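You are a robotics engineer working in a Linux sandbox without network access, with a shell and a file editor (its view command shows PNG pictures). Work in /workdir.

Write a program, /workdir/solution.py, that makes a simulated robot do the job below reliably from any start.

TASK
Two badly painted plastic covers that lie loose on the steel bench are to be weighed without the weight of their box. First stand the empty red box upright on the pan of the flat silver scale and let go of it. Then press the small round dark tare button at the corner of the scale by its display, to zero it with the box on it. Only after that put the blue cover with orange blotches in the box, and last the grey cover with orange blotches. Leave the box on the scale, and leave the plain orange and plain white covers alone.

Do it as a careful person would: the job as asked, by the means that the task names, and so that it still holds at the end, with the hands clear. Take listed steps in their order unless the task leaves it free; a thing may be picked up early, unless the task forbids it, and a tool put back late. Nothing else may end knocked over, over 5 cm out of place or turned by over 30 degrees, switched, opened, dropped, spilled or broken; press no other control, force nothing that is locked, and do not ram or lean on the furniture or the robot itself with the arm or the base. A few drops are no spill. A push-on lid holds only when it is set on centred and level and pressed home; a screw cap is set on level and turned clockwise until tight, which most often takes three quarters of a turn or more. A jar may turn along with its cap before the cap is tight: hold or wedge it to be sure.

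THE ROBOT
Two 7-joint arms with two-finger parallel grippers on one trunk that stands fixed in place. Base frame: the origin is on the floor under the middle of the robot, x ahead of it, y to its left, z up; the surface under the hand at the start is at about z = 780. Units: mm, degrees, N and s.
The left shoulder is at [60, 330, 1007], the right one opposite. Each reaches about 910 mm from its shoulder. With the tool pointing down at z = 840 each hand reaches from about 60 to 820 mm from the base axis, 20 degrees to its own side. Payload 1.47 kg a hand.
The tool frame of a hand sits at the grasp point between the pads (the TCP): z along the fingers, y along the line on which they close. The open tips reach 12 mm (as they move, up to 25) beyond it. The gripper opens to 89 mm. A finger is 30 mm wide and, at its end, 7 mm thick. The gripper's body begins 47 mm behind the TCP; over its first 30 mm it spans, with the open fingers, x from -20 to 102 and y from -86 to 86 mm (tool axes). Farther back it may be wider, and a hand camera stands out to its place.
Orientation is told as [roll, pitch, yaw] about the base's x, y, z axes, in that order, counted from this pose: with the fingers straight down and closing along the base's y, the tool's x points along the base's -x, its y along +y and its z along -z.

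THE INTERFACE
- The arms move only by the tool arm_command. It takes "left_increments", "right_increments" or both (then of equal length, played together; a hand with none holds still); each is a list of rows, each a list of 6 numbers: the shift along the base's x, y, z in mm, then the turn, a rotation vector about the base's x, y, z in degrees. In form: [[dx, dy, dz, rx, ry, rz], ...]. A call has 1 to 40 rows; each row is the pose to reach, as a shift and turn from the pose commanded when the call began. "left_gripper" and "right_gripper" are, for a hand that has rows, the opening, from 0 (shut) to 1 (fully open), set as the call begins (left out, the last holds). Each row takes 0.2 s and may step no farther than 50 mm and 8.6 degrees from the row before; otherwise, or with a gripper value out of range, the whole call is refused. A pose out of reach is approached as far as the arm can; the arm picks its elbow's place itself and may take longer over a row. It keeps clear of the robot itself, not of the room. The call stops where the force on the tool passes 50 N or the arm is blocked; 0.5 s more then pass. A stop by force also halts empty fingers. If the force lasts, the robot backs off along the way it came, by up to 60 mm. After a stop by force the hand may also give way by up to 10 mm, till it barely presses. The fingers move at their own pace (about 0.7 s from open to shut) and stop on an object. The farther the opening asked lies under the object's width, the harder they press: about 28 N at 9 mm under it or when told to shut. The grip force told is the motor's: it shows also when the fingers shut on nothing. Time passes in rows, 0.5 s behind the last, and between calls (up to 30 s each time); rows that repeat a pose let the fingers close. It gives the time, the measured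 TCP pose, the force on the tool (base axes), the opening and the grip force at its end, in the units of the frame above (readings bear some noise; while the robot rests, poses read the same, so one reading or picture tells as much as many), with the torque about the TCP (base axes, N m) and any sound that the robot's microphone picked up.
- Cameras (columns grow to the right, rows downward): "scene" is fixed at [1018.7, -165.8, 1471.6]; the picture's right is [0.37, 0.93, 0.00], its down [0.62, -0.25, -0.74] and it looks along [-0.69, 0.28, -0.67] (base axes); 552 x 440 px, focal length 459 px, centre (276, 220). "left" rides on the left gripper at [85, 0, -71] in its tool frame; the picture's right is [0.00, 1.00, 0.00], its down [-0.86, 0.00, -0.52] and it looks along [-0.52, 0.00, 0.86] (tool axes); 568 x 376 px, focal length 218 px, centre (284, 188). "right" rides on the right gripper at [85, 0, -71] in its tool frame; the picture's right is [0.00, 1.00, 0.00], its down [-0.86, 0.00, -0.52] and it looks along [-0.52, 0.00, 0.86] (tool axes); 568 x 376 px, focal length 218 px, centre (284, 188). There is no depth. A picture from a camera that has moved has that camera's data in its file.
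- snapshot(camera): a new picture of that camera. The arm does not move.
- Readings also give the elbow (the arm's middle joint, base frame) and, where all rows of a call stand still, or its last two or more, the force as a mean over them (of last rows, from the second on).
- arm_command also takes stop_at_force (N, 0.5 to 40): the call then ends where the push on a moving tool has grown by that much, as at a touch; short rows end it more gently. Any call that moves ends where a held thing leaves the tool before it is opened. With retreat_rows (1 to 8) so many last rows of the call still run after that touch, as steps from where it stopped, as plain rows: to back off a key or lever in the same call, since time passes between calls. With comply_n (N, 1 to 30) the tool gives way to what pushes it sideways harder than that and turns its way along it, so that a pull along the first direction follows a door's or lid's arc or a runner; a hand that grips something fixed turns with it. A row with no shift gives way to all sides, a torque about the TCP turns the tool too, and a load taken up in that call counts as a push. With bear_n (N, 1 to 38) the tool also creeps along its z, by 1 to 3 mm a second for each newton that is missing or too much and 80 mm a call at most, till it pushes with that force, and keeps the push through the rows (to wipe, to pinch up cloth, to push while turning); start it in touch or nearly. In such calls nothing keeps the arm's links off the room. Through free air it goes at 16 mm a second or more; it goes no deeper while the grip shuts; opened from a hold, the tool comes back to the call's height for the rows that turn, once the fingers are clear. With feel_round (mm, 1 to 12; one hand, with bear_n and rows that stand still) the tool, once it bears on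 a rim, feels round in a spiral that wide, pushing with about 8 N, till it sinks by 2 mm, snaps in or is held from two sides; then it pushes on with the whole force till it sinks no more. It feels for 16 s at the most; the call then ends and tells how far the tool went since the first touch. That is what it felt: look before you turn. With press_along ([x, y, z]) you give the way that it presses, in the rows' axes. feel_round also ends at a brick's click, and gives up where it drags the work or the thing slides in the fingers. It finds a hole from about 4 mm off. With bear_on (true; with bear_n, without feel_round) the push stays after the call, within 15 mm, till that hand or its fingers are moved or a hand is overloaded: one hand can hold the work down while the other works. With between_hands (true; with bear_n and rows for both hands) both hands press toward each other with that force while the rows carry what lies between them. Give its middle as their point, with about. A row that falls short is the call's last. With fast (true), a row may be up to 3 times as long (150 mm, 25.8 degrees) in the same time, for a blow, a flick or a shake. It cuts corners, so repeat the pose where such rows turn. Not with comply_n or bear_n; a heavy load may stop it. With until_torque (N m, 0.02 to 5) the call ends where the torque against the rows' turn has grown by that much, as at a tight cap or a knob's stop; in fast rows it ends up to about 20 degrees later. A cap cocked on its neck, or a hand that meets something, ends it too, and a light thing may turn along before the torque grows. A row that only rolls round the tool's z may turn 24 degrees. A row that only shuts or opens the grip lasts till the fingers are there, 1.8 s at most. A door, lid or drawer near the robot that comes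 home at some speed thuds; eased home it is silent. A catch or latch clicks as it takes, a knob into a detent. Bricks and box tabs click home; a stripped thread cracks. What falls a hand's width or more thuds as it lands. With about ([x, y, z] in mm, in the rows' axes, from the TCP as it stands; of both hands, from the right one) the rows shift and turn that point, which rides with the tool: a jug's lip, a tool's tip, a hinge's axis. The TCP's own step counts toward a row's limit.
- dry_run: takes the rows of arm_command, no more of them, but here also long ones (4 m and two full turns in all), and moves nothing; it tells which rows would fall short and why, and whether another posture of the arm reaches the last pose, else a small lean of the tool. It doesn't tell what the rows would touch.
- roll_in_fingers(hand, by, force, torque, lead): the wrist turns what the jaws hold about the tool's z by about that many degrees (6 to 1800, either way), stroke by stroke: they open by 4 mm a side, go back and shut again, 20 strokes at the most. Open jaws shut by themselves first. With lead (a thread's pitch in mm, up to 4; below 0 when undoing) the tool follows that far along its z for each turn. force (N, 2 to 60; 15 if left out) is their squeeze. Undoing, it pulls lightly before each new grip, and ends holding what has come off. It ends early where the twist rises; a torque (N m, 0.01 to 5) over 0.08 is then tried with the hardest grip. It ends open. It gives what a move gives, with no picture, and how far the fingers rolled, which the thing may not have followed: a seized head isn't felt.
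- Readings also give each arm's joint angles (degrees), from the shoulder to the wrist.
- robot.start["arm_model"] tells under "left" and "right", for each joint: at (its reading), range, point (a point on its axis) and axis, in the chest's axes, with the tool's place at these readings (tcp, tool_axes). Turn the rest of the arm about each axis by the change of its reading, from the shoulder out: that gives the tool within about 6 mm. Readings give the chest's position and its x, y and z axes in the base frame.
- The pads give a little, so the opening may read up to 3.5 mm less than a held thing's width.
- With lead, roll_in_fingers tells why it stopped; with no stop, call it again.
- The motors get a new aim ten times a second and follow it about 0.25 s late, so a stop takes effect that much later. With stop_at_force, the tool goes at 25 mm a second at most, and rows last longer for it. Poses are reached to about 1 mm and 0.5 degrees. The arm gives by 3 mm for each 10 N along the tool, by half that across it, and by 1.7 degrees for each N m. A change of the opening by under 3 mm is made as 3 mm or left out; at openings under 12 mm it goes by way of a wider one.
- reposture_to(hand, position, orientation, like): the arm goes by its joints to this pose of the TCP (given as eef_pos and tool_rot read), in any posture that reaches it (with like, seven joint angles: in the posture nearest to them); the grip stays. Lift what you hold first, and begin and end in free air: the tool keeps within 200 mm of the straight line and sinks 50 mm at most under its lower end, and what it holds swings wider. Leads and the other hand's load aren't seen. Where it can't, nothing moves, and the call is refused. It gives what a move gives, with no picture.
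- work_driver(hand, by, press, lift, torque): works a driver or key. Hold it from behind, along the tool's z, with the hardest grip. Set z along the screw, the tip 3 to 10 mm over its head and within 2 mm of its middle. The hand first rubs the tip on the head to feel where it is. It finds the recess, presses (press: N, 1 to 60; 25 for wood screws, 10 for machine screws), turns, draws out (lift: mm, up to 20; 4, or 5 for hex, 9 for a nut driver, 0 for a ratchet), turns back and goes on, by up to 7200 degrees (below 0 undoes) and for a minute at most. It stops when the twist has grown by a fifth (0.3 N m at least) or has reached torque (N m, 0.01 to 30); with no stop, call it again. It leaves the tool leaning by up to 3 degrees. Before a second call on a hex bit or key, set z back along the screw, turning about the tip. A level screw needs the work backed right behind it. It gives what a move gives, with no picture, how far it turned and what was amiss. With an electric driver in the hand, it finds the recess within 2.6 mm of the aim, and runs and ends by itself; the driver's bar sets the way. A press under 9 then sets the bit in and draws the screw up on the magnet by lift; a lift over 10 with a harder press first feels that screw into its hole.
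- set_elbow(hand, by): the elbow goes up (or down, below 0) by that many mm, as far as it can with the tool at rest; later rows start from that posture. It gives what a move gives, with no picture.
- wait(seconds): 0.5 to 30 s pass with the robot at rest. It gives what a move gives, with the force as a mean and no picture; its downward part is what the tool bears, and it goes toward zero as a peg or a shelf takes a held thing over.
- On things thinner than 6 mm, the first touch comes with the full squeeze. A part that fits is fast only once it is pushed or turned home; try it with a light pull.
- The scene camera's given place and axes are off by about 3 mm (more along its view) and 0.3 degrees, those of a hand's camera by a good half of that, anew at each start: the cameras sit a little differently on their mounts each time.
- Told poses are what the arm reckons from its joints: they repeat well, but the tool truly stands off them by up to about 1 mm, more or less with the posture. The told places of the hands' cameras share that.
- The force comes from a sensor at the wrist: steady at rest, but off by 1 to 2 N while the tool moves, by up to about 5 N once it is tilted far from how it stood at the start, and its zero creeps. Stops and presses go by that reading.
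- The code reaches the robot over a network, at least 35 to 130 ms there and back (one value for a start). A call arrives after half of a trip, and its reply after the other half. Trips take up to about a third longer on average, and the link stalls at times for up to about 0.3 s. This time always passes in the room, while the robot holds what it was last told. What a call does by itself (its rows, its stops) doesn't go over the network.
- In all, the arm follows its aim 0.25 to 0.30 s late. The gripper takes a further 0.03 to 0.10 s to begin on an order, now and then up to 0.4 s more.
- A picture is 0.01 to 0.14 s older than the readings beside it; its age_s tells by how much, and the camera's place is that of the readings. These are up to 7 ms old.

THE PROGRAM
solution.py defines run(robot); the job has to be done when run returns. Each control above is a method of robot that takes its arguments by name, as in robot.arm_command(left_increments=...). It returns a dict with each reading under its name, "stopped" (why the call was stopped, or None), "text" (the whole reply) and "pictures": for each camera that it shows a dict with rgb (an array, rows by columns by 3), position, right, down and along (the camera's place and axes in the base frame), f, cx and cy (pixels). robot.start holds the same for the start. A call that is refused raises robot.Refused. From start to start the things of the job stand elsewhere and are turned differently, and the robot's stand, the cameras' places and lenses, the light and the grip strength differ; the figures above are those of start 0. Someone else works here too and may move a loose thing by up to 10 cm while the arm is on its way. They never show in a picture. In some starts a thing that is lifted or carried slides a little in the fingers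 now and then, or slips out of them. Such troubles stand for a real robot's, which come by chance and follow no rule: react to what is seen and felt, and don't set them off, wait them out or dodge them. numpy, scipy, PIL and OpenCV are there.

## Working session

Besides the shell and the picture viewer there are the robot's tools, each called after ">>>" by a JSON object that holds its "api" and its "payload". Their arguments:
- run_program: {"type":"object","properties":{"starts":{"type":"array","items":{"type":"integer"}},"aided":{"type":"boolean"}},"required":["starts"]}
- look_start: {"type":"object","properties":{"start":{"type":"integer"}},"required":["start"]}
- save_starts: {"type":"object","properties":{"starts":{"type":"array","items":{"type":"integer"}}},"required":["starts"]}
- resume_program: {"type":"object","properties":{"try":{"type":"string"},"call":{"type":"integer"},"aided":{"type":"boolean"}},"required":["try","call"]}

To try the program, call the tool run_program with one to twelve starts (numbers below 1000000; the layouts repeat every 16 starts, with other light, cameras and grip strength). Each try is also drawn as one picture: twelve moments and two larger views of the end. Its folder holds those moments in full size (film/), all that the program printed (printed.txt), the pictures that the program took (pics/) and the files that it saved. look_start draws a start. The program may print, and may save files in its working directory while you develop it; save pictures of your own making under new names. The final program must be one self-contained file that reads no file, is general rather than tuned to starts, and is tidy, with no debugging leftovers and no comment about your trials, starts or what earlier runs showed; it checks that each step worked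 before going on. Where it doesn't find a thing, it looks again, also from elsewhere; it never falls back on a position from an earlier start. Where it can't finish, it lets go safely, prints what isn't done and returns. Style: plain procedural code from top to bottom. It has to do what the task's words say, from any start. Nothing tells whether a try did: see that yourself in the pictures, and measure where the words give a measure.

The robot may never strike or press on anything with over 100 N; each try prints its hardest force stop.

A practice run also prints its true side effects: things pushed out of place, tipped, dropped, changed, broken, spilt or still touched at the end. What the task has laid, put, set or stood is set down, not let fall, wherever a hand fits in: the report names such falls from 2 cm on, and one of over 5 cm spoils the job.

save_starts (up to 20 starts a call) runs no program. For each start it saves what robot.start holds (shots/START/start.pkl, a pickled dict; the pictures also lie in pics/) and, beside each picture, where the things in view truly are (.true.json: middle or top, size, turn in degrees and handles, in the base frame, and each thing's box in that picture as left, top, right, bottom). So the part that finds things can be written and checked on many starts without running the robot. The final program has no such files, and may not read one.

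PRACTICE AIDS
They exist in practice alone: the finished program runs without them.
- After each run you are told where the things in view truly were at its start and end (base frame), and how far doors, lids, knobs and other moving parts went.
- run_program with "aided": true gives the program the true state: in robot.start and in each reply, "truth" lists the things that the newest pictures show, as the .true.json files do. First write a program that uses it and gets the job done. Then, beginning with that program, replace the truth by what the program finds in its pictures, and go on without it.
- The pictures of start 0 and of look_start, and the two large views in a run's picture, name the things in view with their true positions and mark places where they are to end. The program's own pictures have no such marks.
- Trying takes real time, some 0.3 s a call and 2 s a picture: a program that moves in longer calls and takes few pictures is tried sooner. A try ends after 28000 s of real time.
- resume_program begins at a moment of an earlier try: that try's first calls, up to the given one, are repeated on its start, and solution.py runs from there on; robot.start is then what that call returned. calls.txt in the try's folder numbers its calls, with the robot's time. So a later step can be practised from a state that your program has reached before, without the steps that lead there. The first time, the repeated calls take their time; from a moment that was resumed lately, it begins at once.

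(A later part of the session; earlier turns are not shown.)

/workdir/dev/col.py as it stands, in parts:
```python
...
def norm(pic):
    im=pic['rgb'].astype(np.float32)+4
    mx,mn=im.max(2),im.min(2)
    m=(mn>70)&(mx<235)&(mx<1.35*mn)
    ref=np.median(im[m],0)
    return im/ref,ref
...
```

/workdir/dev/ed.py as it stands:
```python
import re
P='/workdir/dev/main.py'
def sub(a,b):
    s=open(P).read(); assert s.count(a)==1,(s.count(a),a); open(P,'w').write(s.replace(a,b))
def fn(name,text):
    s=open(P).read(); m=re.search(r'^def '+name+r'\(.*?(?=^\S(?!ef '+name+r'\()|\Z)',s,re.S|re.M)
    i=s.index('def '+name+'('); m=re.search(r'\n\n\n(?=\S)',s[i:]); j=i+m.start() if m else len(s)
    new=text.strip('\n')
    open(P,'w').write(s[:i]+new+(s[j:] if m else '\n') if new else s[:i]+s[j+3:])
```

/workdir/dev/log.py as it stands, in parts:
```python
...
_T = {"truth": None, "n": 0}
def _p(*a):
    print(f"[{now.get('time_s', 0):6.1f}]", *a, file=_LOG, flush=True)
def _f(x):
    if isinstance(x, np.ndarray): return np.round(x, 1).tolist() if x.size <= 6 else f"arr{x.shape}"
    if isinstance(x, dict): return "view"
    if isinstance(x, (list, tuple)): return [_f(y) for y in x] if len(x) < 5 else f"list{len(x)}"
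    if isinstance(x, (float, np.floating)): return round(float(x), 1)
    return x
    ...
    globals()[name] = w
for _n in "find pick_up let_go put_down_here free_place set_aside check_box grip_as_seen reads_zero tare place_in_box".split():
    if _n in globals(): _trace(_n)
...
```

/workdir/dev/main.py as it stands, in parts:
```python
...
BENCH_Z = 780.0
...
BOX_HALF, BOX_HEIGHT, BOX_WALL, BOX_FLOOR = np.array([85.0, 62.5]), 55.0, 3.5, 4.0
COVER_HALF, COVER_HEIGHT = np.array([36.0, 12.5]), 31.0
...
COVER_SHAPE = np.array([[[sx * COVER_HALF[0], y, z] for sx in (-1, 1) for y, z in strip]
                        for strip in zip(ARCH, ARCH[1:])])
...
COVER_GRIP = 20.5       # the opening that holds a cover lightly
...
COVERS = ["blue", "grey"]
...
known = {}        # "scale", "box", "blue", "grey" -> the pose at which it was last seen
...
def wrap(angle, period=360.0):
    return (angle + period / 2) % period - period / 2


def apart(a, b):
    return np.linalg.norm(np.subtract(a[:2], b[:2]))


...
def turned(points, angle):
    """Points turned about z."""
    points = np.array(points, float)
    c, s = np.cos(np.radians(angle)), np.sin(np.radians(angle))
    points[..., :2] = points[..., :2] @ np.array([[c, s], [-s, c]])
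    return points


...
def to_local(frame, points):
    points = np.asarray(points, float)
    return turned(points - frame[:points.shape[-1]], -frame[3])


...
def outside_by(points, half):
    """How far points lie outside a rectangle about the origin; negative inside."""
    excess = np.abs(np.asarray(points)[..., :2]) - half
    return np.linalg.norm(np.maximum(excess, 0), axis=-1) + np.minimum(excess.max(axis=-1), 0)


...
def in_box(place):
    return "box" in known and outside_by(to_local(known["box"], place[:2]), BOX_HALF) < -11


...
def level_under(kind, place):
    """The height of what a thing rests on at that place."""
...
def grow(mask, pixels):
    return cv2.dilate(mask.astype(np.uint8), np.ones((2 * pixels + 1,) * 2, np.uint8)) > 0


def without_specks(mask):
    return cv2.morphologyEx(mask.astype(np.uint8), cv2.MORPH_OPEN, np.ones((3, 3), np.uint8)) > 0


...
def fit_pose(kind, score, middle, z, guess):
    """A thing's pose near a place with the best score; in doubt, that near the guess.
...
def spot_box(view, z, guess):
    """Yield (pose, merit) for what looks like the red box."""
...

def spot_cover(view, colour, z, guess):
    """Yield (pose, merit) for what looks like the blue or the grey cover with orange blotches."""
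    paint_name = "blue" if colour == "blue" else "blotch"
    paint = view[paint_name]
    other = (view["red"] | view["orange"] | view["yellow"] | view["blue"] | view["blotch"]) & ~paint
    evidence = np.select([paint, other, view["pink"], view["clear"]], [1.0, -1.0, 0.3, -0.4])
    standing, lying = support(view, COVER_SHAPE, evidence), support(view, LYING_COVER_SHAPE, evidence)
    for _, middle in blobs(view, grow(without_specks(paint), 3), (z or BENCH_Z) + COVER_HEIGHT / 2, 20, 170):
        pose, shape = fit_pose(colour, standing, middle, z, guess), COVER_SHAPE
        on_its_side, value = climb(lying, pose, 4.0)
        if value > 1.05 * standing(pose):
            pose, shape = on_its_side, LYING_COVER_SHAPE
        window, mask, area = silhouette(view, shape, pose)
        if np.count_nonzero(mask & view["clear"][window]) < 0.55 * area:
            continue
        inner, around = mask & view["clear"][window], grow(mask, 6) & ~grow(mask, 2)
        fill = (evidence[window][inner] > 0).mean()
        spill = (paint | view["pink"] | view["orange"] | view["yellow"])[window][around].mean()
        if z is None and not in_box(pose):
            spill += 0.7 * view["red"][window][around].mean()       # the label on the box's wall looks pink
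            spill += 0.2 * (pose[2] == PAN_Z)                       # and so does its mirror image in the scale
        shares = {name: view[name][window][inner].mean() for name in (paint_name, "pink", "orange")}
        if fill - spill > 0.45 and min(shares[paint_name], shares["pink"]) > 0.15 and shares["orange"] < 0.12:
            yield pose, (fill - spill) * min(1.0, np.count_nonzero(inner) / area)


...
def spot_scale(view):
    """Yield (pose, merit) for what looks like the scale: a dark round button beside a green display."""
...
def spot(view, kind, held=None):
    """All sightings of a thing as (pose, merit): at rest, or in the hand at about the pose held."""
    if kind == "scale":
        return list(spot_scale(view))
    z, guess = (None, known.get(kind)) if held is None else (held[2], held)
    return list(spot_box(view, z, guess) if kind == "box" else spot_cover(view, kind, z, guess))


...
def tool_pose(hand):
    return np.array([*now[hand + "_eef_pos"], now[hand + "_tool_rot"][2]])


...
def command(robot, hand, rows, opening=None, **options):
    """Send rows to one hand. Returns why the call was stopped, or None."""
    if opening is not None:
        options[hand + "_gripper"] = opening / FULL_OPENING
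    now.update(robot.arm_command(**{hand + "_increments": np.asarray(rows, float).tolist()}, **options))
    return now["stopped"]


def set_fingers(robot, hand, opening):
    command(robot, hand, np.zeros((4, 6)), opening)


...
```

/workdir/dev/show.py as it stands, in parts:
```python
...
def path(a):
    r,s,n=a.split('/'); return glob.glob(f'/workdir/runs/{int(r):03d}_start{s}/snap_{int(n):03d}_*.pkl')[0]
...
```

```bash
cd /workdir && python3 - <<'E'
import sys; sys.path.insert(0,'dev')
from ed import *
fn('spot','''def spot(view, kind):
    """All sightings of a thing at rest, as (pose, merit)."""
    if kind == "scale":
        return list(spot_scale(view))
    return list(spot_box(view, None, known.get(kind)) if kind == "box" else spot_cover(view, kind))
''')
sub('def spot_cover(view, colour, z, guess):','def spot_cover(view, colour):')
sub('grow(without_specks(paint), 3), (z or BENCH_Z) + COVER_HEIGHT / 2, 20, 170)','grow(without_specks(paint), 3), BENCH_Z + COVER_HEIGHT / 2, 20, 170)')
sub('fit_pose(colour, standing, middle, z, guess), COVER_SHAPE','fit_pose(colour, standing, middle, None, known.get(colour)), COVER_SHAPE')
sub('        if z is None and not in_box(pose):','        if not in_box(pose):')
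E
sed -i 's/find pick_up let_go put_down_here free_place set_aside check_box grip_as_seen/find pick_up lower put_down_here free_place set_aside check_box box_grip_as_seen/' dev/log.py
cat > dev/fault_drop.py <<'E'

# ======== fault emulation: covers are dropped on the way, and the truth steps in where they aren't seen ========
import random as _rnd
_drops = {"blue": 0, "grey": 0}
_carry = carry
def carry(robot, hand, kind, grip, poses):
    R = _T.setdefault("rnd", _rnd.Random(int(abs(known["scale"][0] * 1000 + known["box"][1] * 77))))
    if kind == "box" or _drops[kind] >= MAXDROPS or len(poses) < 2:
        return _carry(robot, hand, kind, grip, poses)
    _drops[kind] += 1
    i = 1 if R.random() < 0.75 else len(poses) - 1
    _carry(robot, hand, kind, grip, poses[:i])
    a, b = poses[i - 1], poses[i]
    s = R.uniform(0.15, 1.0) if i == 1 else R.uniform(0.3, 1.0)
    p = a + s * (b - a); p[3] = a[3] + s * wrap(b[3] - a[3])
    _carry(robot, hand, kind, grip, [p])
    far = outside_by(to_local(known["box"], p[:2]), BOX_HALF) > 90
    ang = R.uniform(15, 50 if far else 25) * R.choice((-1, 1))
    axis = turned([1.0, R.uniform(-0.4, 0.4), 0], tool_pose(hand)[3]); axis /= np.linalg.norm(axis)
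    n = int(abs(ang) / 8) + 1
    up = 15 if far else 8
    _p("FAULT drop", kind, _f(p), round(ang))
    command(robot, hand, [[0, 0, up * k / n, *(axis * ang * k / n)] for k in range(1, n + 1)])
    command(robot, hand, np.zeros((3, 6)), 70)
    command(robot, hand, [[0, 0, 40 * k / n, *(-axis * ang * k / n)] for k in range(1, n + 1)])
    set_fingers(robot, hand, COVER_GRIP)
    return False
_see2 = see
def see(views, kind):
    r = _see2(views, kind)
    if kind in COVERS and not r and CHEAT and _T["truth"] and kind in known and _drops[kind]:
        other = known.get("grey" if kind == "blue" else "blue")
        c = [t for t in _T["truth"] if t["name"] == "scrapped cover" and (other is None or apart(t["centre"], other) > 15)]
        if c and _sys._getframe(1).f_code.co_name == "pick_up":
            t = min(c, key=lambda t: apart(t["centre"], known[kind]))
            known[kind] = np.array([*t["centre"][:2], level_under(kind, np.array(t["centre"])), t["yaw"]])
            _p("  CHEAT", kind, _f(known[kind]))
            return True
    return r
E
cat > dev/build.sh <<'E'
cd /workdir
if [ "$1" = final ]; then cp dev/main.py solution.py
elif [ -n "$1" ]; then (cat dev/main.py dev/log.py; echo "$2"; cat dev/fault_$1.py) > solution.py
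else cat dev/main.py dev/log.py > solution.py; fi
python3 -c "import ast;ast.parse(open('solution.py').read())"
E
sh dev/build.sh drop 'MAXDROPS=4; CHEAT=True'; python3 dev/evs.py | tail -3
```

```text
56 [(29, ['grey err 22']), (50, ['blue err 16'])]
```

>>> {"api": "run_program", "payload": {"starts": [38,39,40,41,42,43], "aided": true}}

```text
start 38: the program crashed; ended at 293 s after 176 calls; force stops 0; side effects: none; picture: runs/014_start38/film.png
truly, at the start (base frame, mm): red reject box middle [643.0, 66.0, 807.0], turned 91.0 degrees; parts scale pan top [678.0, -140.0, 798.0], turned -90.0 degrees; parts scale tare button middle [574.0, -195.0, 799.0], slid to -0.0 (shut 0.0, open 2.0); scrapped cover middle [483.0, 279.0, 795.0], turned 36.0 degrees; scrapped cover middle [361.0, 228.0, 795.0], turned 165.0 degrees; loose bench cover middle [585.0, 280.0, 795.0], turned -10.0 degrees; loose bench cover middle [580.0, 400.0, 795.0], turned -65.0 degrees; loose bench cover middle [655.0, 330.0, 795.0], turned -85.0 degrees; loose bench cover middle [585.0, 520.0, 795.0], turned -96.0 degrees; loose bench cover middle [665.0, 440.0, 795.0], turned -104.0 degrees; parts scale middle [660.0, -140.0, 789.0], turned -90.0 degrees
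truly, at the end (base frame, mm): red reject box middle [678.0, -140.0, 825.0], turned 91.0 degrees; parts scale pan top [678.0, -140.0, 798.0], turned -90.0 degrees; parts scale tare button middle [574.0, -195.0, 799.0], slid to -0.0 (shut 0.0, open 2.0); scrapped cover middle [679.0, -162.0, 814.0], turned 161.0 degrees; scrapped cover middle [537.0, 53.0, 795.0], turned 145.0 degrees; loose bench cover middle [585.0, 280.0, 795.0], turned -10.0 degrees; unpainted cover middle [757.0, 50.0, 799.0], turned -92.0 degrees; unpainted cover middle [755.0, 130.0, 799.0], turned -92.0 degrees; parts scale middle [660.0, -140.0, 789.0], turned -90.0 degrees; yellow blanks box middle [785.0, 90.0, 807.0], turned -90.0 degrees; unpainted cover middle [813.0, 50.0, 799.0], turned -93.0 degrees; unpainted cover middle [811.0, 130.0, 799.0], turned -87.0 degrees; loose bench cover middle [655.0, 330.0, 795.0], turned -85.0 degrees; loose bench cover middle [580.0, 400.0, 795.0], turned -65.0 degrees; loose bench cover middle [665.0, 440.0, 795.0], turned -104.0 degrees; spare jig middle [935.0, 90.0, 790.0], turned 180.0 degrees
truly, parts that move: parts scale tare button slides from 0 (shut) to 2 (open) mm: -0 at the start, -0 to 2 on the way, -0 at the end; stop button slides from 0 (shut) to 5 (open) mm: -0 at the start, -0 to -0 on the way, -0 at the end; zero button slides from 0 (shut) to 5 (open) mm: -0 at the start, -0 to -0 on the way, -0 at the end; start button slides from 0 (shut) to 5 (open) mm: -0 at the start, -0 to -0 on the way, -0 at the end; speed dial turns from -90 (shut) to 90 (open) degrees: 0 at the start, 0 to 0 on the way, 0 at the end; emergency stop slides from 0 (shut) to 8 (open) mm: 0 at the start, 0 to 0 on the way, 0 at the end; main switch turns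 from 0 (shut) to 90 (open) degrees: 90 at the start, 90 to 90 on the way, 90 at the end
Stopped: row 1 steps farther than a row can; nothing moved. Not done: put the grey cover in the box.
Traceback (most recent call last):
  File "solution.py", line 901, in run
    park(robot, hand)
    ~~~~^^^^^^^^^^^^^
  File "solution.py", line 461, in park
    move(robot, hand, np.array([*place, bearing(hand, place) + 180 + np.clip(wrist_now(hand), -140, 140)]))
    ~~~~^^^^^^^^^^^^^^^^^^^^^^^^^^^^^^^^^^^^^^^^^^^^^^^^^^^^^^^^^^^^^^^^^^^^^^^^^^^^^^^^^^^^^^^^^^^^^^^^^^^
  File "solution.py", line 443, in move
    stopped = command(robot, hand, np.hstack([poses[:, :3] - start[:3], turns.as_rotvec(degrees=True)]),
  File "solution.py", line 929, in command
    r = _command(robot, hand, rows, opening, **o)
  File "solution.py", line 422, in command
    now.update(robot.arm_command(**{hand + "_increments": np.asarray(rows, float).tolist()}, **options))
               ~~~~~~~~~~~~~~~~~^^^^^^^^^^^^^^^^^^^^^^^^^^^^^^^^^^^^^^^^^^^^^^^^^^^^^^^^^^^^^^^^^^^^^^^
Refused: row 1 steps farther than a row can; nothing moved

start 39: the program ran to its end; ended at 396 s after 259 calls; force stops 0; side effects: none; picture: runs/014_start39/film.png
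truly, at the start (base frame, mm): red reject box middle [596.0, 26.0, 807.0], turned -122.0 degrees; parts scale pan top [678.0, -190.0, 798.0], turned -90.0 degrees; parts scale tare button middle [574.0, -245.0, 799.0], slid to -0.0 (shut 0.0, open 2.0); scrapped cover middle [419.0, 237.0, 795.0], turned -111.0 degrees; scrapped cover middle [322.0, 164.0, 795.0], turned 132.0 degrees; loose bench cover middle [585.0, 230.0, 795.0], turned -10.0 degrees; parts scale middle [660.0, -190.0, 789.0], turned -90.0 degrees; loose bench cover middle [580.0, 350.0, 795.0], turned -65.0 degrees
truly, at the end (base frame, mm): red reject box middle [681.0, -189.0, 825.0], turned -90.0 degrees; parts scale pan top [678.0, -190.0, 798.0], turned -90.0 degrees; parts scale tare button middle [574.0, -245.0, 799.0], slid to -0.0 (shut 0.0, open 2.0); scrapped cover middle [679.0, -214.0, 814.0], turned -17.0 degrees; scrapped cover middle [699.0, -147.0, 817.0], turned 75.0 degrees; tray ticket middle [600.0, -400.0, 780.0], turned -86.0 degrees; marker pen middle [620.0, -530.0, 789.0], turned -20.0 degrees; loose bench cover middle [585.0, 470.0, 795.0], turned -96.0 degrees
truly, parts that move: parts scale tare button slides from 0 (shut) to 2 (open) mm: -0 at the start, -0 to 2 on the way, -0 at the end; stop button slides from 0 (shut) to 5 (open) mm: -0 at the start, -0 to -0 on the way, -0 at the end; speed dial turns from -90 (shut) to 90 (open) degrees: 0 at the start, 0 to 0 on the way, 0 at the end; start button slides from 0 (shut) to 5 (open) mm: -0 at the start, -0 to -0 on the way, -0 at the end; emergency stop slides from 0 (shut) to 8 (open) mm: 0 at the start, 0 to 0 on the way, 0 at the end; main switch turns from 0 (shut) to 90 (open) degrees: 90 at the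 start, 90 to 90 on the way, 90 at the end; zero button slides from 0 (shut) to 5 (open) mm: -0 at the start, -0 to -0 on the way, -0 at the end
Done: the box stands on the tared scale with both covers in it.

start 40: the program ran to its end; ended at 272 s after 166 calls; force stops 0; side effects: none; picture: runs/014_start40/film.png
truly, at the start (base frame, mm): red reject box middle [409.0, 43.0, 807.0], turned 176.0 degrees; parts scale pan top [578.0, -140.0, 798.0], turned -90.0 degrees; parts scale tare button middle [474.0, -195.0, 799.0], slid to -0.0 (shut 0.0, open 2.0); scrapped cover middle [456.0, 218.0, 795.0], turned -161.0 degrees; scrapped cover middle [251.0, 175.0, 795.0], turned 154.0 degrees; parts scale middle [560.0, -140.0, 789.0], turned -90.0 degrees; loose bench cover middle [485.0, 280.0, 795.0], turned -10.0 degrees; loose bench cover middle [480.0, 400.0, 795.0], turned -65.0 degrees; tray ticket middle [500.0, -350.0, 780.0], turned -86.0 degrees; loose bench cover middle [555.0, 330.0, 795.0], turned -85.0 degrees; zero button middle [759.0, -219.0, 952.0], slid to -0.0 (shut 0.0, open 5.0); rubber stamp middle [620.0, -310.0, 819.0], turned -90.0 degrees; start button middle [760.0, -104.0, 891.0], slid to -0.0 (shut 0.0, open 5.0); unpainted cover middle [657.0, 50.0, 799.0], turned -92.0 degrees; stop button middle [760.0, -161.0, 891.0], slid to -0.0 (shut 0.0, open 5.0)
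truly, at the end (base frame, mm): red reject box middle [574.0, -140.0, 825.0], turned -90.0 degrees; parts scale pan top [577.0, -140.0, 798.0], turned -91.0 degrees; parts scale tare button middle [472.0, -194.0, 799.0], slid to -0.0 (shut 0.0, open 2.0); scrapped cover middle [575.0, -166.0, 815.0], turned -124.0 degrees; scrapped cover middle [568.0, -138.0, 820.0], turned -124.0 degrees; tray ticket middle [500.0, -350.0, 780.0], turned -86.0 degrees; marker pen middle [520.0, -480.0, 789.0], turned -20.0 degrees; loose bench cover middle [485.0, 520.0, 795.0], turned -96.0 degrees; loose bench cover middle [480.0, 400.0, 795.0], turned -65.0 degrees; masking tape middle [520.0, -610.0, 792.0], turned -90.0 degrees; rubber stamp middle [620.0, -310.0, 819.0], turned -90.0 degrees; loose bench cover middle [560.0, 550.0, 795.0], turned -82.0 degrees; ink pad middle [675.0, -418.0, 788.0], turned -90.0 degrees; loose bench cover middle [565.0, 440.0, 795.0], turned -104.0 degrees; parts scale middle [559.0, -140.0, 789.0], turned -91.0 degrees; loose bench cover middle [485.0, 280.0, 795.0], turned -10.0 degrees
truly, parts that move: parts scale tare button slides from 0 (shut) to 2 (open) mm: -0 at the start, -0 to 0.9 on the way, -0 at the end; zero button slides from 0 (shut) to 5 (open) mm: -0 at the start, -0 to -0 on the way, -0 at the end; start button slides from 0 (shut) to 5 (open) mm: -0 at the start, -0 to -0 on the way, -0 at the end; stop button slides from 0 (shut) to 5 (open) mm: -0 at the start, -0 to -0 on the way, -0 at the end; speed dial turns from -90 (shut) to 90 (open) degrees: 0 at the start, 0 to 0 on the way, 0 at the end; emergency stop slides from 0 (shut) to 8 (open) mm: 0 at the start, 0 to 0 on the way, 0 at the end; main switch turns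 from 0 (shut) to 90 (open) degrees: 90 at the start, 90 to 90 on the way, 90 at the end
Done: the box stands on the tared scale with both covers in it.

start 41: the program ran to its end; ended at 312 s after 181 calls; force stops 0; side effects: none; picture: runs/014_start41/film.png
truly, at the start (base frame, mm): red reject box middle [435.0, 124.0, 807.0], turned 26.0 degrees; parts scale pan top [628.0, -90.0, 798.0], turned -90.0 degrees; parts scale tare button middle [524.0, -145.0, 799.0], slid to -0.0 (shut 0.0, open 2.0); scrapped cover middle [417.0, 286.0, 795.0], turned -52.0 degrees; scrapped cover middle [292.0, 263.0, 795.0], turned 154.0 degrees; loose bench cover middle [535.0, 330.0, 795.0], turned -10.0 degrees; loose bench cover middle [605.0, 380.0, 795.0], turned -85.0 degrees; loose bench cover middle [530.0, 450.0, 795.0], turned -65.0 degrees; parts scale middle [610.0, -90.0, 789.0], turned -90.0 degrees; unpainted cover middle [705.0, 180.0, 799.0], turned -92.0 degrees; tray ticket middle [550.0, -300.0, 780.0], turned -86.0 degrees; unpainted cover middle [707.0, 100.0, 799.0], turned -92.0 degrees; loose bench cover middle [615.0, 490.0, 795.0], turned -104.0 degrees; yellow blanks box middle [735.0, 140.0, 807.0], turned -90.0 degrees
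truly, at the end (base frame, mm): red reject box middle [629.0, -88.0, 825.0], turned 91.0 degrees; parts scale pan top [628.0, -90.0, 798.0], turned -90.0 degrees; parts scale tare button middle [524.0, -145.0, 799.0], slid to -0.0 (shut 0.0, open 2.0); scrapped cover middle [650.0, -80.0, 817.0], turned 38.0 degrees; scrapped cover middle [628.0, -133.0, 814.0], turned 180.0 degrees; marker pen middle [570.0, -430.0, 789.0], turned -20.0 degrees; tray ticket middle [550.0, -300.0, 780.0], turned -86.0 degrees; masking tape middle [570.0, -560.0, 792.0], turned -90.0 degrees; loose bench cover middle [530.0, 450.0, 795.0], turned -65.0 degrees; loose bench cover middle [535.0, 570.0, 795.0], turned -96.0 degrees
truly, parts that move: parts scale tare button slides from 0 (shut) to 2 (open) mm: -0 at the start, -0 to 2 on the way, -0 at the end; stop button slides from 0 (shut) to 5 (open) mm: -0 at the start, -0 to -0 on the way, -0 at the end; zero button slides from 0 (shut) to 5 (open) mm: -0 at the start, -0 to -0 on the way, -0 at the end; speed dial turns from -90 (shut) to 90 (open) degrees: 0 at the start, 0 to 0 on the way, 0 at the end; start button slides from 0 (shut) to 5 (open) mm: -0 at the start, -0 to -0 on the way, -0 at the end; emergency stop slides from 0 (shut) to 8 (open) mm: 0 at the start, 0 to 0 on the way, 0 at the end; main switch turns from 0 (shut) to 90 (open) degrees: 90 at the start, 90 to 90 on the way, 90 at the end
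Done: the box stands on the tared scale with both covers in it.

start 42: the program ran to its end; ended at 265 s after 161 calls; force stops 0; side effects: none; picture: runs/014_start42/film.png
truly, at the start (base frame, mm): red reject box middle [434.0, 43.0, 807.0], turned 24.0 degrees; parts scale pan top [578.0, -190.0, 798.0], turned -90.0 degrees; parts scale tare button middle [474.0, -245.0, 799.0], slid to -0.0 (shut 0.0, open 2.0); scrapped cover middle [394.0, 190.0, 795.0], turned -173.0 degrees; scrapped cover middle [274.0, 111.0, 795.0], turned -32.0 degrees; loose bench cover middle [485.0, 230.0, 795.0], turned -10.0 degrees; loose bench cover middle [480.0, 350.0, 795.0], turned -65.0 degrees; parts scale middle [560.0, -190.0, 789.0], turned -90.0 degrees; loose bench cover middle [555.0, 280.0, 795.0], turned -85.0 degrees; tray ticket middle [500.0, -400.0, 780.0], turned -86.0 degrees; unpainted cover middle [655.0, 80.0, 799.0], turned -92.0 degrees; loose bench cover middle [565.0, 390.0, 795.0], turned -104.0 degrees; rubber stamp middle [620.0, -360.0, 819.0], turned -90.0 degrees; zero button middle [760.0, -269.0, 952.0], slid to -0.0 (shut 0.0, open 5.0); loose bench cover middle [485.0, 470.0, 795.0], turned -96.0 degrees
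truly, at the end (base frame, mm): red reject box middle [577.0, -189.0, 825.0], turned 90.0 degrees; parts scale pan top [578.0, -190.0, 798.0], turned -90.0 degrees; parts scale tare button middle [474.0, -245.0, 799.0], slid to -0.0 (shut 0.0, open 2.0); scrapped cover middle [564.0, -245.0, 814.0], turned -19.0 degrees; scrapped cover middle [597.0, -162.0, 814.0], turned 164.0 degrees; tray ticket middle [500.0, -400.0, 780.0], turned -86.0 degrees; marker pen middle [520.0, -530.0, 789.0], turned -20.0 degrees; loose bench cover middle [485.0, 470.0, 795.0], turned -96.0 degrees; rubber stamp middle [620.0, -360.0, 819.0], turned -90.0 degrees; loose bench cover middle [480.0, 350.0, 795.0], turned -65.0 degrees; parts scale middle [560.0, -190.0, 789.0], turned -90.0 degrees; masking tape middle [520.0, -660.0, 792.0], turned -90.0 degrees; loose bench cover middle [560.0, 500.0, 795.0], turned -82.0 degrees; ink pad middle [675.0, -468.0, 788.0], turned -90.0 degrees; loose bench cover middle [565.0, 390.0, 795.0], turned -104.0 degrees
truly, parts that move: parts scale tare button slides from 0 (shut) to 2 (open) mm: -0 at the start, -0 to 1.1 on the way, -0 at the end; zero button slides from 0 (shut) to 5 (open) mm: -0 at the start, -0 to -0 on the way, -0 at the end; stop button slides from 0 (shut) to 5 (open) mm: -0 at the start, -0 to -0 on the way, -0 at the end; speed dial turns from -90 (shut) to 90 (open) degrees: 0 at the start, 0 to 0 on the way, 0 at the end; start button slides from 0 (shut) to 5 (open) mm: -0 at the start, -0 to -0 on the way, -0 at the end; emergency stop slides from 0 (shut) to 8 (open) mm: 0 at the start, 0 to 0 on the way, 0 at the end; main switch turns from 0 (shut) to 90 (open) degrees: 90 at the start, 90 to 90 on the way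, 90 at the end
Done: the box stands on the tared scale with both covers in it.

start 43: the program ran to its end; ended at 554 s after 344 calls; force stops 0; side effects: none; picture: runs/014_start43/film.png
truly, at the start (base frame, mm): red reject box middle [489.0, 119.0, 807.0], turned 169.0 degrees; parts scale pan top [578.0, -140.0, 798.0], turned -90.0 degrees; parts scale tare button middle [474.0, -195.0, 799.0], slid to -0.0 (shut 0.0, open 2.0); scrapped cover middle [418.0, 250.0, 795.0], turned -95.0 degrees; scrapped cover middle [248.0, 151.0, 795.0], turned 135.0 degrees; parts scale middle [560.0, -140.0, 789.0], turned -90.0 degrees; zero button middle [759.0, -219.0, 952.0], slid to -0.0 (shut 0.0, open 5.0); rubber stamp middle [620.0, -310.0, 819.0], turned -90.0 degrees; tray ticket middle [500.0, -350.0, 780.0], turned -86.0 degrees; stop button middle [760.0, -161.0, 891.0], slid to -0.0 (shut 0.0, open 5.0); start button middle [760.0, -104.0, 891.0], slid to -0.0 (shut 0.0, open 5.0); speed dial middle [755.0, -229.0, 873.0], turned to 0.0 degrees (shut -90.0, open 90.0); unpainted cover middle [657.0, 50.0, 799.0], turned -92.0 degrees; main switch middle [755.0, -99.0, 829.0], turned to 90.0 degrees (shut 0.0, open 90.0); emergency stop middle [739.0, -259.0, 828.0], slid to 0.0 (shut 0.0, open 8.0); loose bench cover middle [485.0, 280.0, 795.0], turned -10.0 degrees
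truly, at the end (base frame, mm): red reject box middle [547.0, 81.0, 838.0], turned 162.0 degrees; parts scale pan top [578.0, -140.0, 798.0], turned -90.0 degrees; parts scale tare button middle [474.0, -195.0, 799.0], slid to -0.0 (shut 0.0, open 2.0); scrapped cover middle [487.0, 104.0, 809.0], turned -106.0 degrees; scrapped cover middle [495.0, 50.0, 812.0], turned -18.0 degrees; tray ticket middle [500.0, -350.0, 780.0], turned -86.0 degrees; marker pen middle [520.0, -480.0, 789.0], turned -20.0 degrees; loose bench cover middle [485.0, 520.0, 795.0], turned -96.0 degrees; loose bench cover middle [480.0, 400.0, 795.0], turned -65.0 degrees; masking tape middle [520.0, -610.0, 792.0], turned -90.0 degrees; rubber stamp middle [620.0, -310.0, 819.0], turned -90.0 degrees; loose bench cover middle [560.0, 550.0, 795.0], turned -82.0 degrees; ink pad middle [675.0, -418.0, 788.0], turned -90.0 degrees; loose bench cover middle [565.0, 440.0, 795.0], turned -104.0 degrees; parts scale middle [560.0, -140.0, 789.0], turned -90.0 degrees; loose bench cover middle [485.0, 280.0, 795.0], turned -10.0 degrees
truly, parts that move: parts scale tare button slides from 0 (shut) to 2 (open) mm: -0 at the start, -0 to 1.6 on the way, -0 at the end; zero button slides from 0 (shut) to 5 (open) mm: -0 at the start, -0 to -0 on the way, -0 at the end; stop button slides from 0 (shut) to 5 (open) mm: -0 at the start, -0 to -0 on the way, -0 at the end; start button slides from 0 (shut) to 5 (open) mm: -0 at the start, -0 to -0 on the way, -0 at the end; speed dial turns from -90 (shut) to 90 (open) degrees: 0 at the start, 0 to 0 on the way, 0 at the end; main switch turns from 0 (shut) to 90 (open) degrees: 90 at the start, 90 to 90 on the way, 90 at the end; emergency stop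 slides from 0 (shut) to 8 (open) mm: 0 at the start, 0 to 0 on the way, 0 at the end
Stopped: the red box can't be picked up. Not done: stand the red box on the scale; tare the scale; put the blue cover in the box; put the grey cover in the box.
```

```bash
cd /workdir && cat dev/lg.py; for s in 43; do python3 dev/lg.py 14 $s 60 560 | grep -v " R [0-9]* \[.*[0-9]$" | grep -v "^[0-9]* [<>] \(lower\|find\)" | cut -c1-170 | head -150; done
```

```text
"""compact log: lg.py run start [t0 t1]"""
import sys,re
a=sys.argv; t0=float(a[3]) if len(a)>3 else 0; t1=float(a[4]) if len(a)>4 else 1e9
for l in open(f'/workdir/runs/{int(a[1]):03d}_start{a[2]}/log.txt'):
    m=re.match(r'\[ *([\d.]+)\] *(.*)',l)
    if not m: print(l.rstrip()[:200]); continue
    t,l=float(m[1]),m[2]
    if not t0<=t<=t1 or re.search(r'place_in_box|> grip_as|< let_go|< find|> reads',l): continue
    if l.startswith('look'): print(l.split()[0]+l.split()[1],end=' '); continue
    l=re.sub(r"stops so far: \d+, the hardest at \d+ N( \| )?","",l); l=re.sub(r"!!$","",l.rstrip())
    l=re.sub(r"\{'stop_at_force': ([\d.]+)\}",r"F\1",l); l=re.sub(r"stopped in row (\d+) \(\w+ hand\): the force on the tool changed by as much.*",r"touch r\1",l)
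    l=re.sub(r" j7 [-\d.]+| tilt (0|None) z.*|,","",l).replace('cmd right','R').replace('cmd left','L')
    l=re.sub(r"\[([^\[\]]*)\]",lambda m:'['+re.sub(r'-?\d+\.\d+',lambda n:str(round(float(n[0]))),m[1])+']',l)
    print(f'{t:.0f}',l[:210].rstrip())
look11 63 see blue [418 259 780 85] err 9.3 0.0
65 < pick_up [[0 0 30 180] 'arr(1942 2)']
69 FAULT drop blue [470 125 828 -233] 31
76 > put_down_here right blue
look12 look13 78 see blue [429 105 780 97] err 2.8 0.0 tilt 90 z [780 805]
78 < put_down_here None
78 > check_box
look14 81 see box [584 -135 798 90] err 3.4 0.5
81 see scale [581 -137 798 0] err 4.8 0.0
81 < check_box []
81 > pick_up right blue []
look15 85 see blue [426 108 780 98] err 1.8 0.5 tilt 90 z [780 805]
look16 90 see blue [425 120 780 97] err 14.2 0.0 tilt 90 z [780 805]
90 < pick_up None
look17 look18 92 see blue [427 104 780 98] err 2.0 1.0 tilt 90 z [780 805]
92 > pick_up right blue [[426 108 810 278]]
look19 100 see blue [423 110 780 97] err 4.8 0.0 tilt 90 z [780 805]
look20 106 see blue [425 99 780 98] err 7.5 0.5 tilt 90 z [780 805]
108 < pick_up [[0 0 30 0] 'arr(1470 2)']
111 FAULT drop blue [442 79 828 61] -38
118 > put_down_here right blue
look21 look22 121 see blue [489 51 780 76] err 2.3 0.5 tilt 90 z [780 805]
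121 < put_down_here None
121 > check_box
look23 133 see box [584 -135 798 91] err 3.6 1.0
133 see scale [582 -138 798 0] err 4.2 -0.5
133 < check_box []
133 > pick_up right blue [[426 108 810 278]]
look24 138 see blue [491 49 780 75] err 1.4 0.0 tilt 90 z [780 805]
look25 143 see blue [494 63 780 76] err 13.1 0.5 tilt 90 z [780 805]
143 < pick_up None
look26 look27 145 see blue [490 48 780 75] err 2.0 0.0 tilt 90 z [780 805]
145 > pick_up right blue [[426 108 810 278] [491 49 810 255]]
look28 146 see blue [491 48 780 75] err 2.2 0.0 tilt 90 z [780 805]
look29 151 see blue [493 58 780 76] err 8.3 1.0 tilt 90 z [780 805]
153 < pick_up [[-16 0 30 180] 'arr(2467 2)']
158 FAULT drop blue [568 -117 883 -214] 23
164 > put_down_here right blue
look30 look31 167 see blue [569 -144 802 -43] err 2.2 0.7 tilt 144 z [797 837]
167 < put_down_here None
167 > pick_up right blue [[426 108 810 278] [491 49 810 255]]
look32 168 see blue [569 -144 802 -43] err 2.7 0.7 tilt 144 z [797 837]
look33 174 see blue NOT SEEN
174 CHEAT blue [568 -142 802 -44]
176 < pick_up [[16 0 29 0] 'arr(2249 2)']
179 FAULT drop blue [574 -147 883 -36] -25
182 R 3 [587 -156 920 -35] w 69.5 gf 0.0 Fz -0.2  !!heard: thud
185 > put_down_here right blue
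look34 look35 188 see blue [570 -157 802 -25] err 0.9 -1.0 tilt 180 z [802 833]
188 < put_down_here None
188 > pick_up right blue [[426 108 810 278] [491 49 810 255]]
look36 196 see blue [573 -160 802 -23] err 3.2 1.0 tilt 180 z [802 833]
look37 202 see blue NOT SEEN
202 CHEAT blue [570 -158 802 -24]
204 < pick_up [[0 0 30 180] 'arr(3005 2)']
look38 215 see box [584 -138 798 90] err 3.2 0.5
229 > check_box
look39 230 see box [584 -136 798 90] err 2.8 0.5
230 see scale [581 -137 798 0] err 4.3 0.0
230 see blue [581 -158 802 -198] err 6.5 0.5 tilt 180 z [802 833]
230 < check_box ['blue']
230 > pick_up right grey [[426 108 810 278] [491 49 810 255]]
look40 234 see grey [246 154 780 134] err 3.2 -0.5
look41 240 see grey [242 158 780 136] err 9.4 1.5
242 < pick_up [[0 0 30 180] 'arr(204 2)']
250 FAULT drop grey [514 -45 883 -214] -23
256 > put_down_here right grey
look42 look43 259 see grey [376 -166 780 33] err 8.3 0.0
259 < put_down_here None
259 > check_box
look44 261 see box [584 -136 798 90] err 3.1 0.5
261 see scale [581 -137 798 0] err 4.2 0.0
261 see blue [581 -158 802 -199] err 6.7 0.0 tilt 180 z [802 833]
261 < check_box ['blue']
261 > pick_up right grey [[426 108 810 278] [491 49 810 255]]
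look45 268 see grey [371 -169 780 34] err 2.1 1.0
look46 273 see grey [374 -167 780 34] err 5.9 1.0
275 < pick_up [[0 0 30 180] 'arr(96 2)']
280 FAULT drop grey [423 -155 828 -250] 41
287 > put_down_here right grey
look47 look48 291 see grey [354 -163 780 140] err 3.7 -6.0 tilt 90 z [780 805]
291 < put_down_here None
291 > check_box
look49 294 see box [584 -135 798 90] err 3.4 0.5
294 see scale [581 -137 798 0] err 4.5 0.0
294 see blue [579 -158 802 -199] err 8.4 0.0 tilt 180 z [802 833]
294 < check_box ['blue']
294 > pick_up right grey [[426 108 810 278] [491 49 810 255]]
look50 296 see grey [349 -157 780 142] err 6.7 -4.5 tilt 90 z [780 805]
look51 302 see grey [343 -154 780 142] err 12.6 -4.5 tilt 90 z [780 805]
304 < pick_up [[0 0 31 180] 'arr(312 2)']
306 FAULT drop grey [381 -150 828 -217] 21
312 > put_down_here right grey
look52 look53 315 see grey [388 -146 780 -48] err 4.0 -1.4 tilt 112 z [776 811]
315 < put_down_here None
315 > check_box
look54 318 see box [584 -136 798 91] err 3.2 1.0
318 see scale [582 -137 798 0] err 4.7 0.0
318 see blue [579 -158 802 -199] err 8.4 0.0 tilt 180 z [802 833]
318 < check_box ['blue']
318 > pick_up right grey [[426 108 810 278] [491 49 810 255]]
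look55 320 see grey [387 -144 780 -49] err 5.7 -2.4 tilt 112 z [776 811]
look56 326 see grey [481 -98 780 92] err 107.7 -41.0 tilt 112 z [776 811]
326 < pick_up None
look57 look58 328 see grey [386 -144 780 131] err 6.3 -2.0 tilt 112 z [776 811]
328 > pick_up right grey [[426 108 810 278] [491 49 810 255] [387 -144 810 -49]]
look59 336 see grey [389 -152 780 129] err 2.8 -4.0 tilt 112 z [776 811]
look60 342 see grey [396 -159 780 125] err 12.5 -8.0 tilt 112 z [776 811]
343 < pick_up [[0 0 30 0] 'arr(96 2)']
348 R 30 [412 -147 858 -157] w 20.1 gf 0.2 Fz -0.3  !!stopped in row 15 (right hand): the held thing left the tool; the commanded pose is now the measured one
353 FAULT drop grey [519 -122 883 -34] -15
359 > put_down_here right grey
look61 look62 362 see grey [381 -108 780 188] err 10.7 -0.5 tilt 90 z [780 805]
362 < put_down_here None
362 > check_box
look63 364 see box [584 -136 798 90] err 3.2 0.0
364 see scale [581 -137 798 0] err 4.6 0.0
364 see blue [579 -158 802 -199] err 8.0 0.0 tilt 180 z [802 833]
364 < check_box ['blue']
364 > pick_up right grey [[426 108 810 278] [491 49 810 255] [387 -144 810 -49]]
look64 371 see grey [390 -117 780 8] err 2.4 -1.0 tilt 90 z [780 805]
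look65 376 see grey [385 -118 780 10] err 3.2 0.5 tilt 90 z [780 805]
378 < pick_up [[0 0 30 180] 'arr(96 2)']
389 R 9 [574 -105 912 -35] w 20.5 gf 0.1 Fz -0.2  !!stopped in row 7 (right hand): the held thing left the tool; the commanded pose is now the measured one
389 > put_down_here right grey
look66 look67 392 see grey [543 -102 802 98] err 3.7 0.5 tilt 180 z [802 833]
392 < put_down_here None
392 > pick_up right grey [[426 108 810 278] [491 49 810 255] [387 -144 810 -49]]
look68 395 see grey [540 -101 802 97] err 2.9 0.0 tilt 180 z [802 833]
look69 400 see grey NOT SEEN
400 CHEAT grey [540 -104 802 -83]
407 < pick_up [[0 0 29 180] 'arr(1334 2)']
look70 411 see box NOT SEEN
411 see blue NOT SEEN
look71 420 see box NOT SEEN
420 see blue NOT SEEN
look72 429 see box NOT SEEN
429 see blue NOT SEEN
445 > check_box
look73 446 see box [645 -76 798 -18] err 2.8 2.0
look74 look75 446 see box [645 -76 798 -18] err 2.4 2.0
look76 448 see box [646 -72 798 -20] err 4.1 0.0
448 see scale NOT SEEN
448 see blue [679 -84 802 44] err 3.1 0.0 tilt 180 z [802 833]
448 see grey [598 -106 802 157] err 3.1 -3.0 tilt 180 z [802 833]
448 < check_box ['blue' 'grey']
448 > set_aside right grey [[426 108 810 278] [491 49 810 255] [387 -144 810 -49]]
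448 > free_place right grey
look77 451 < free_place [505 45 780]
451 > pick_up right grey [[426 108 810 278] [491 49 810 255] [387 -144 810 -49]]
```

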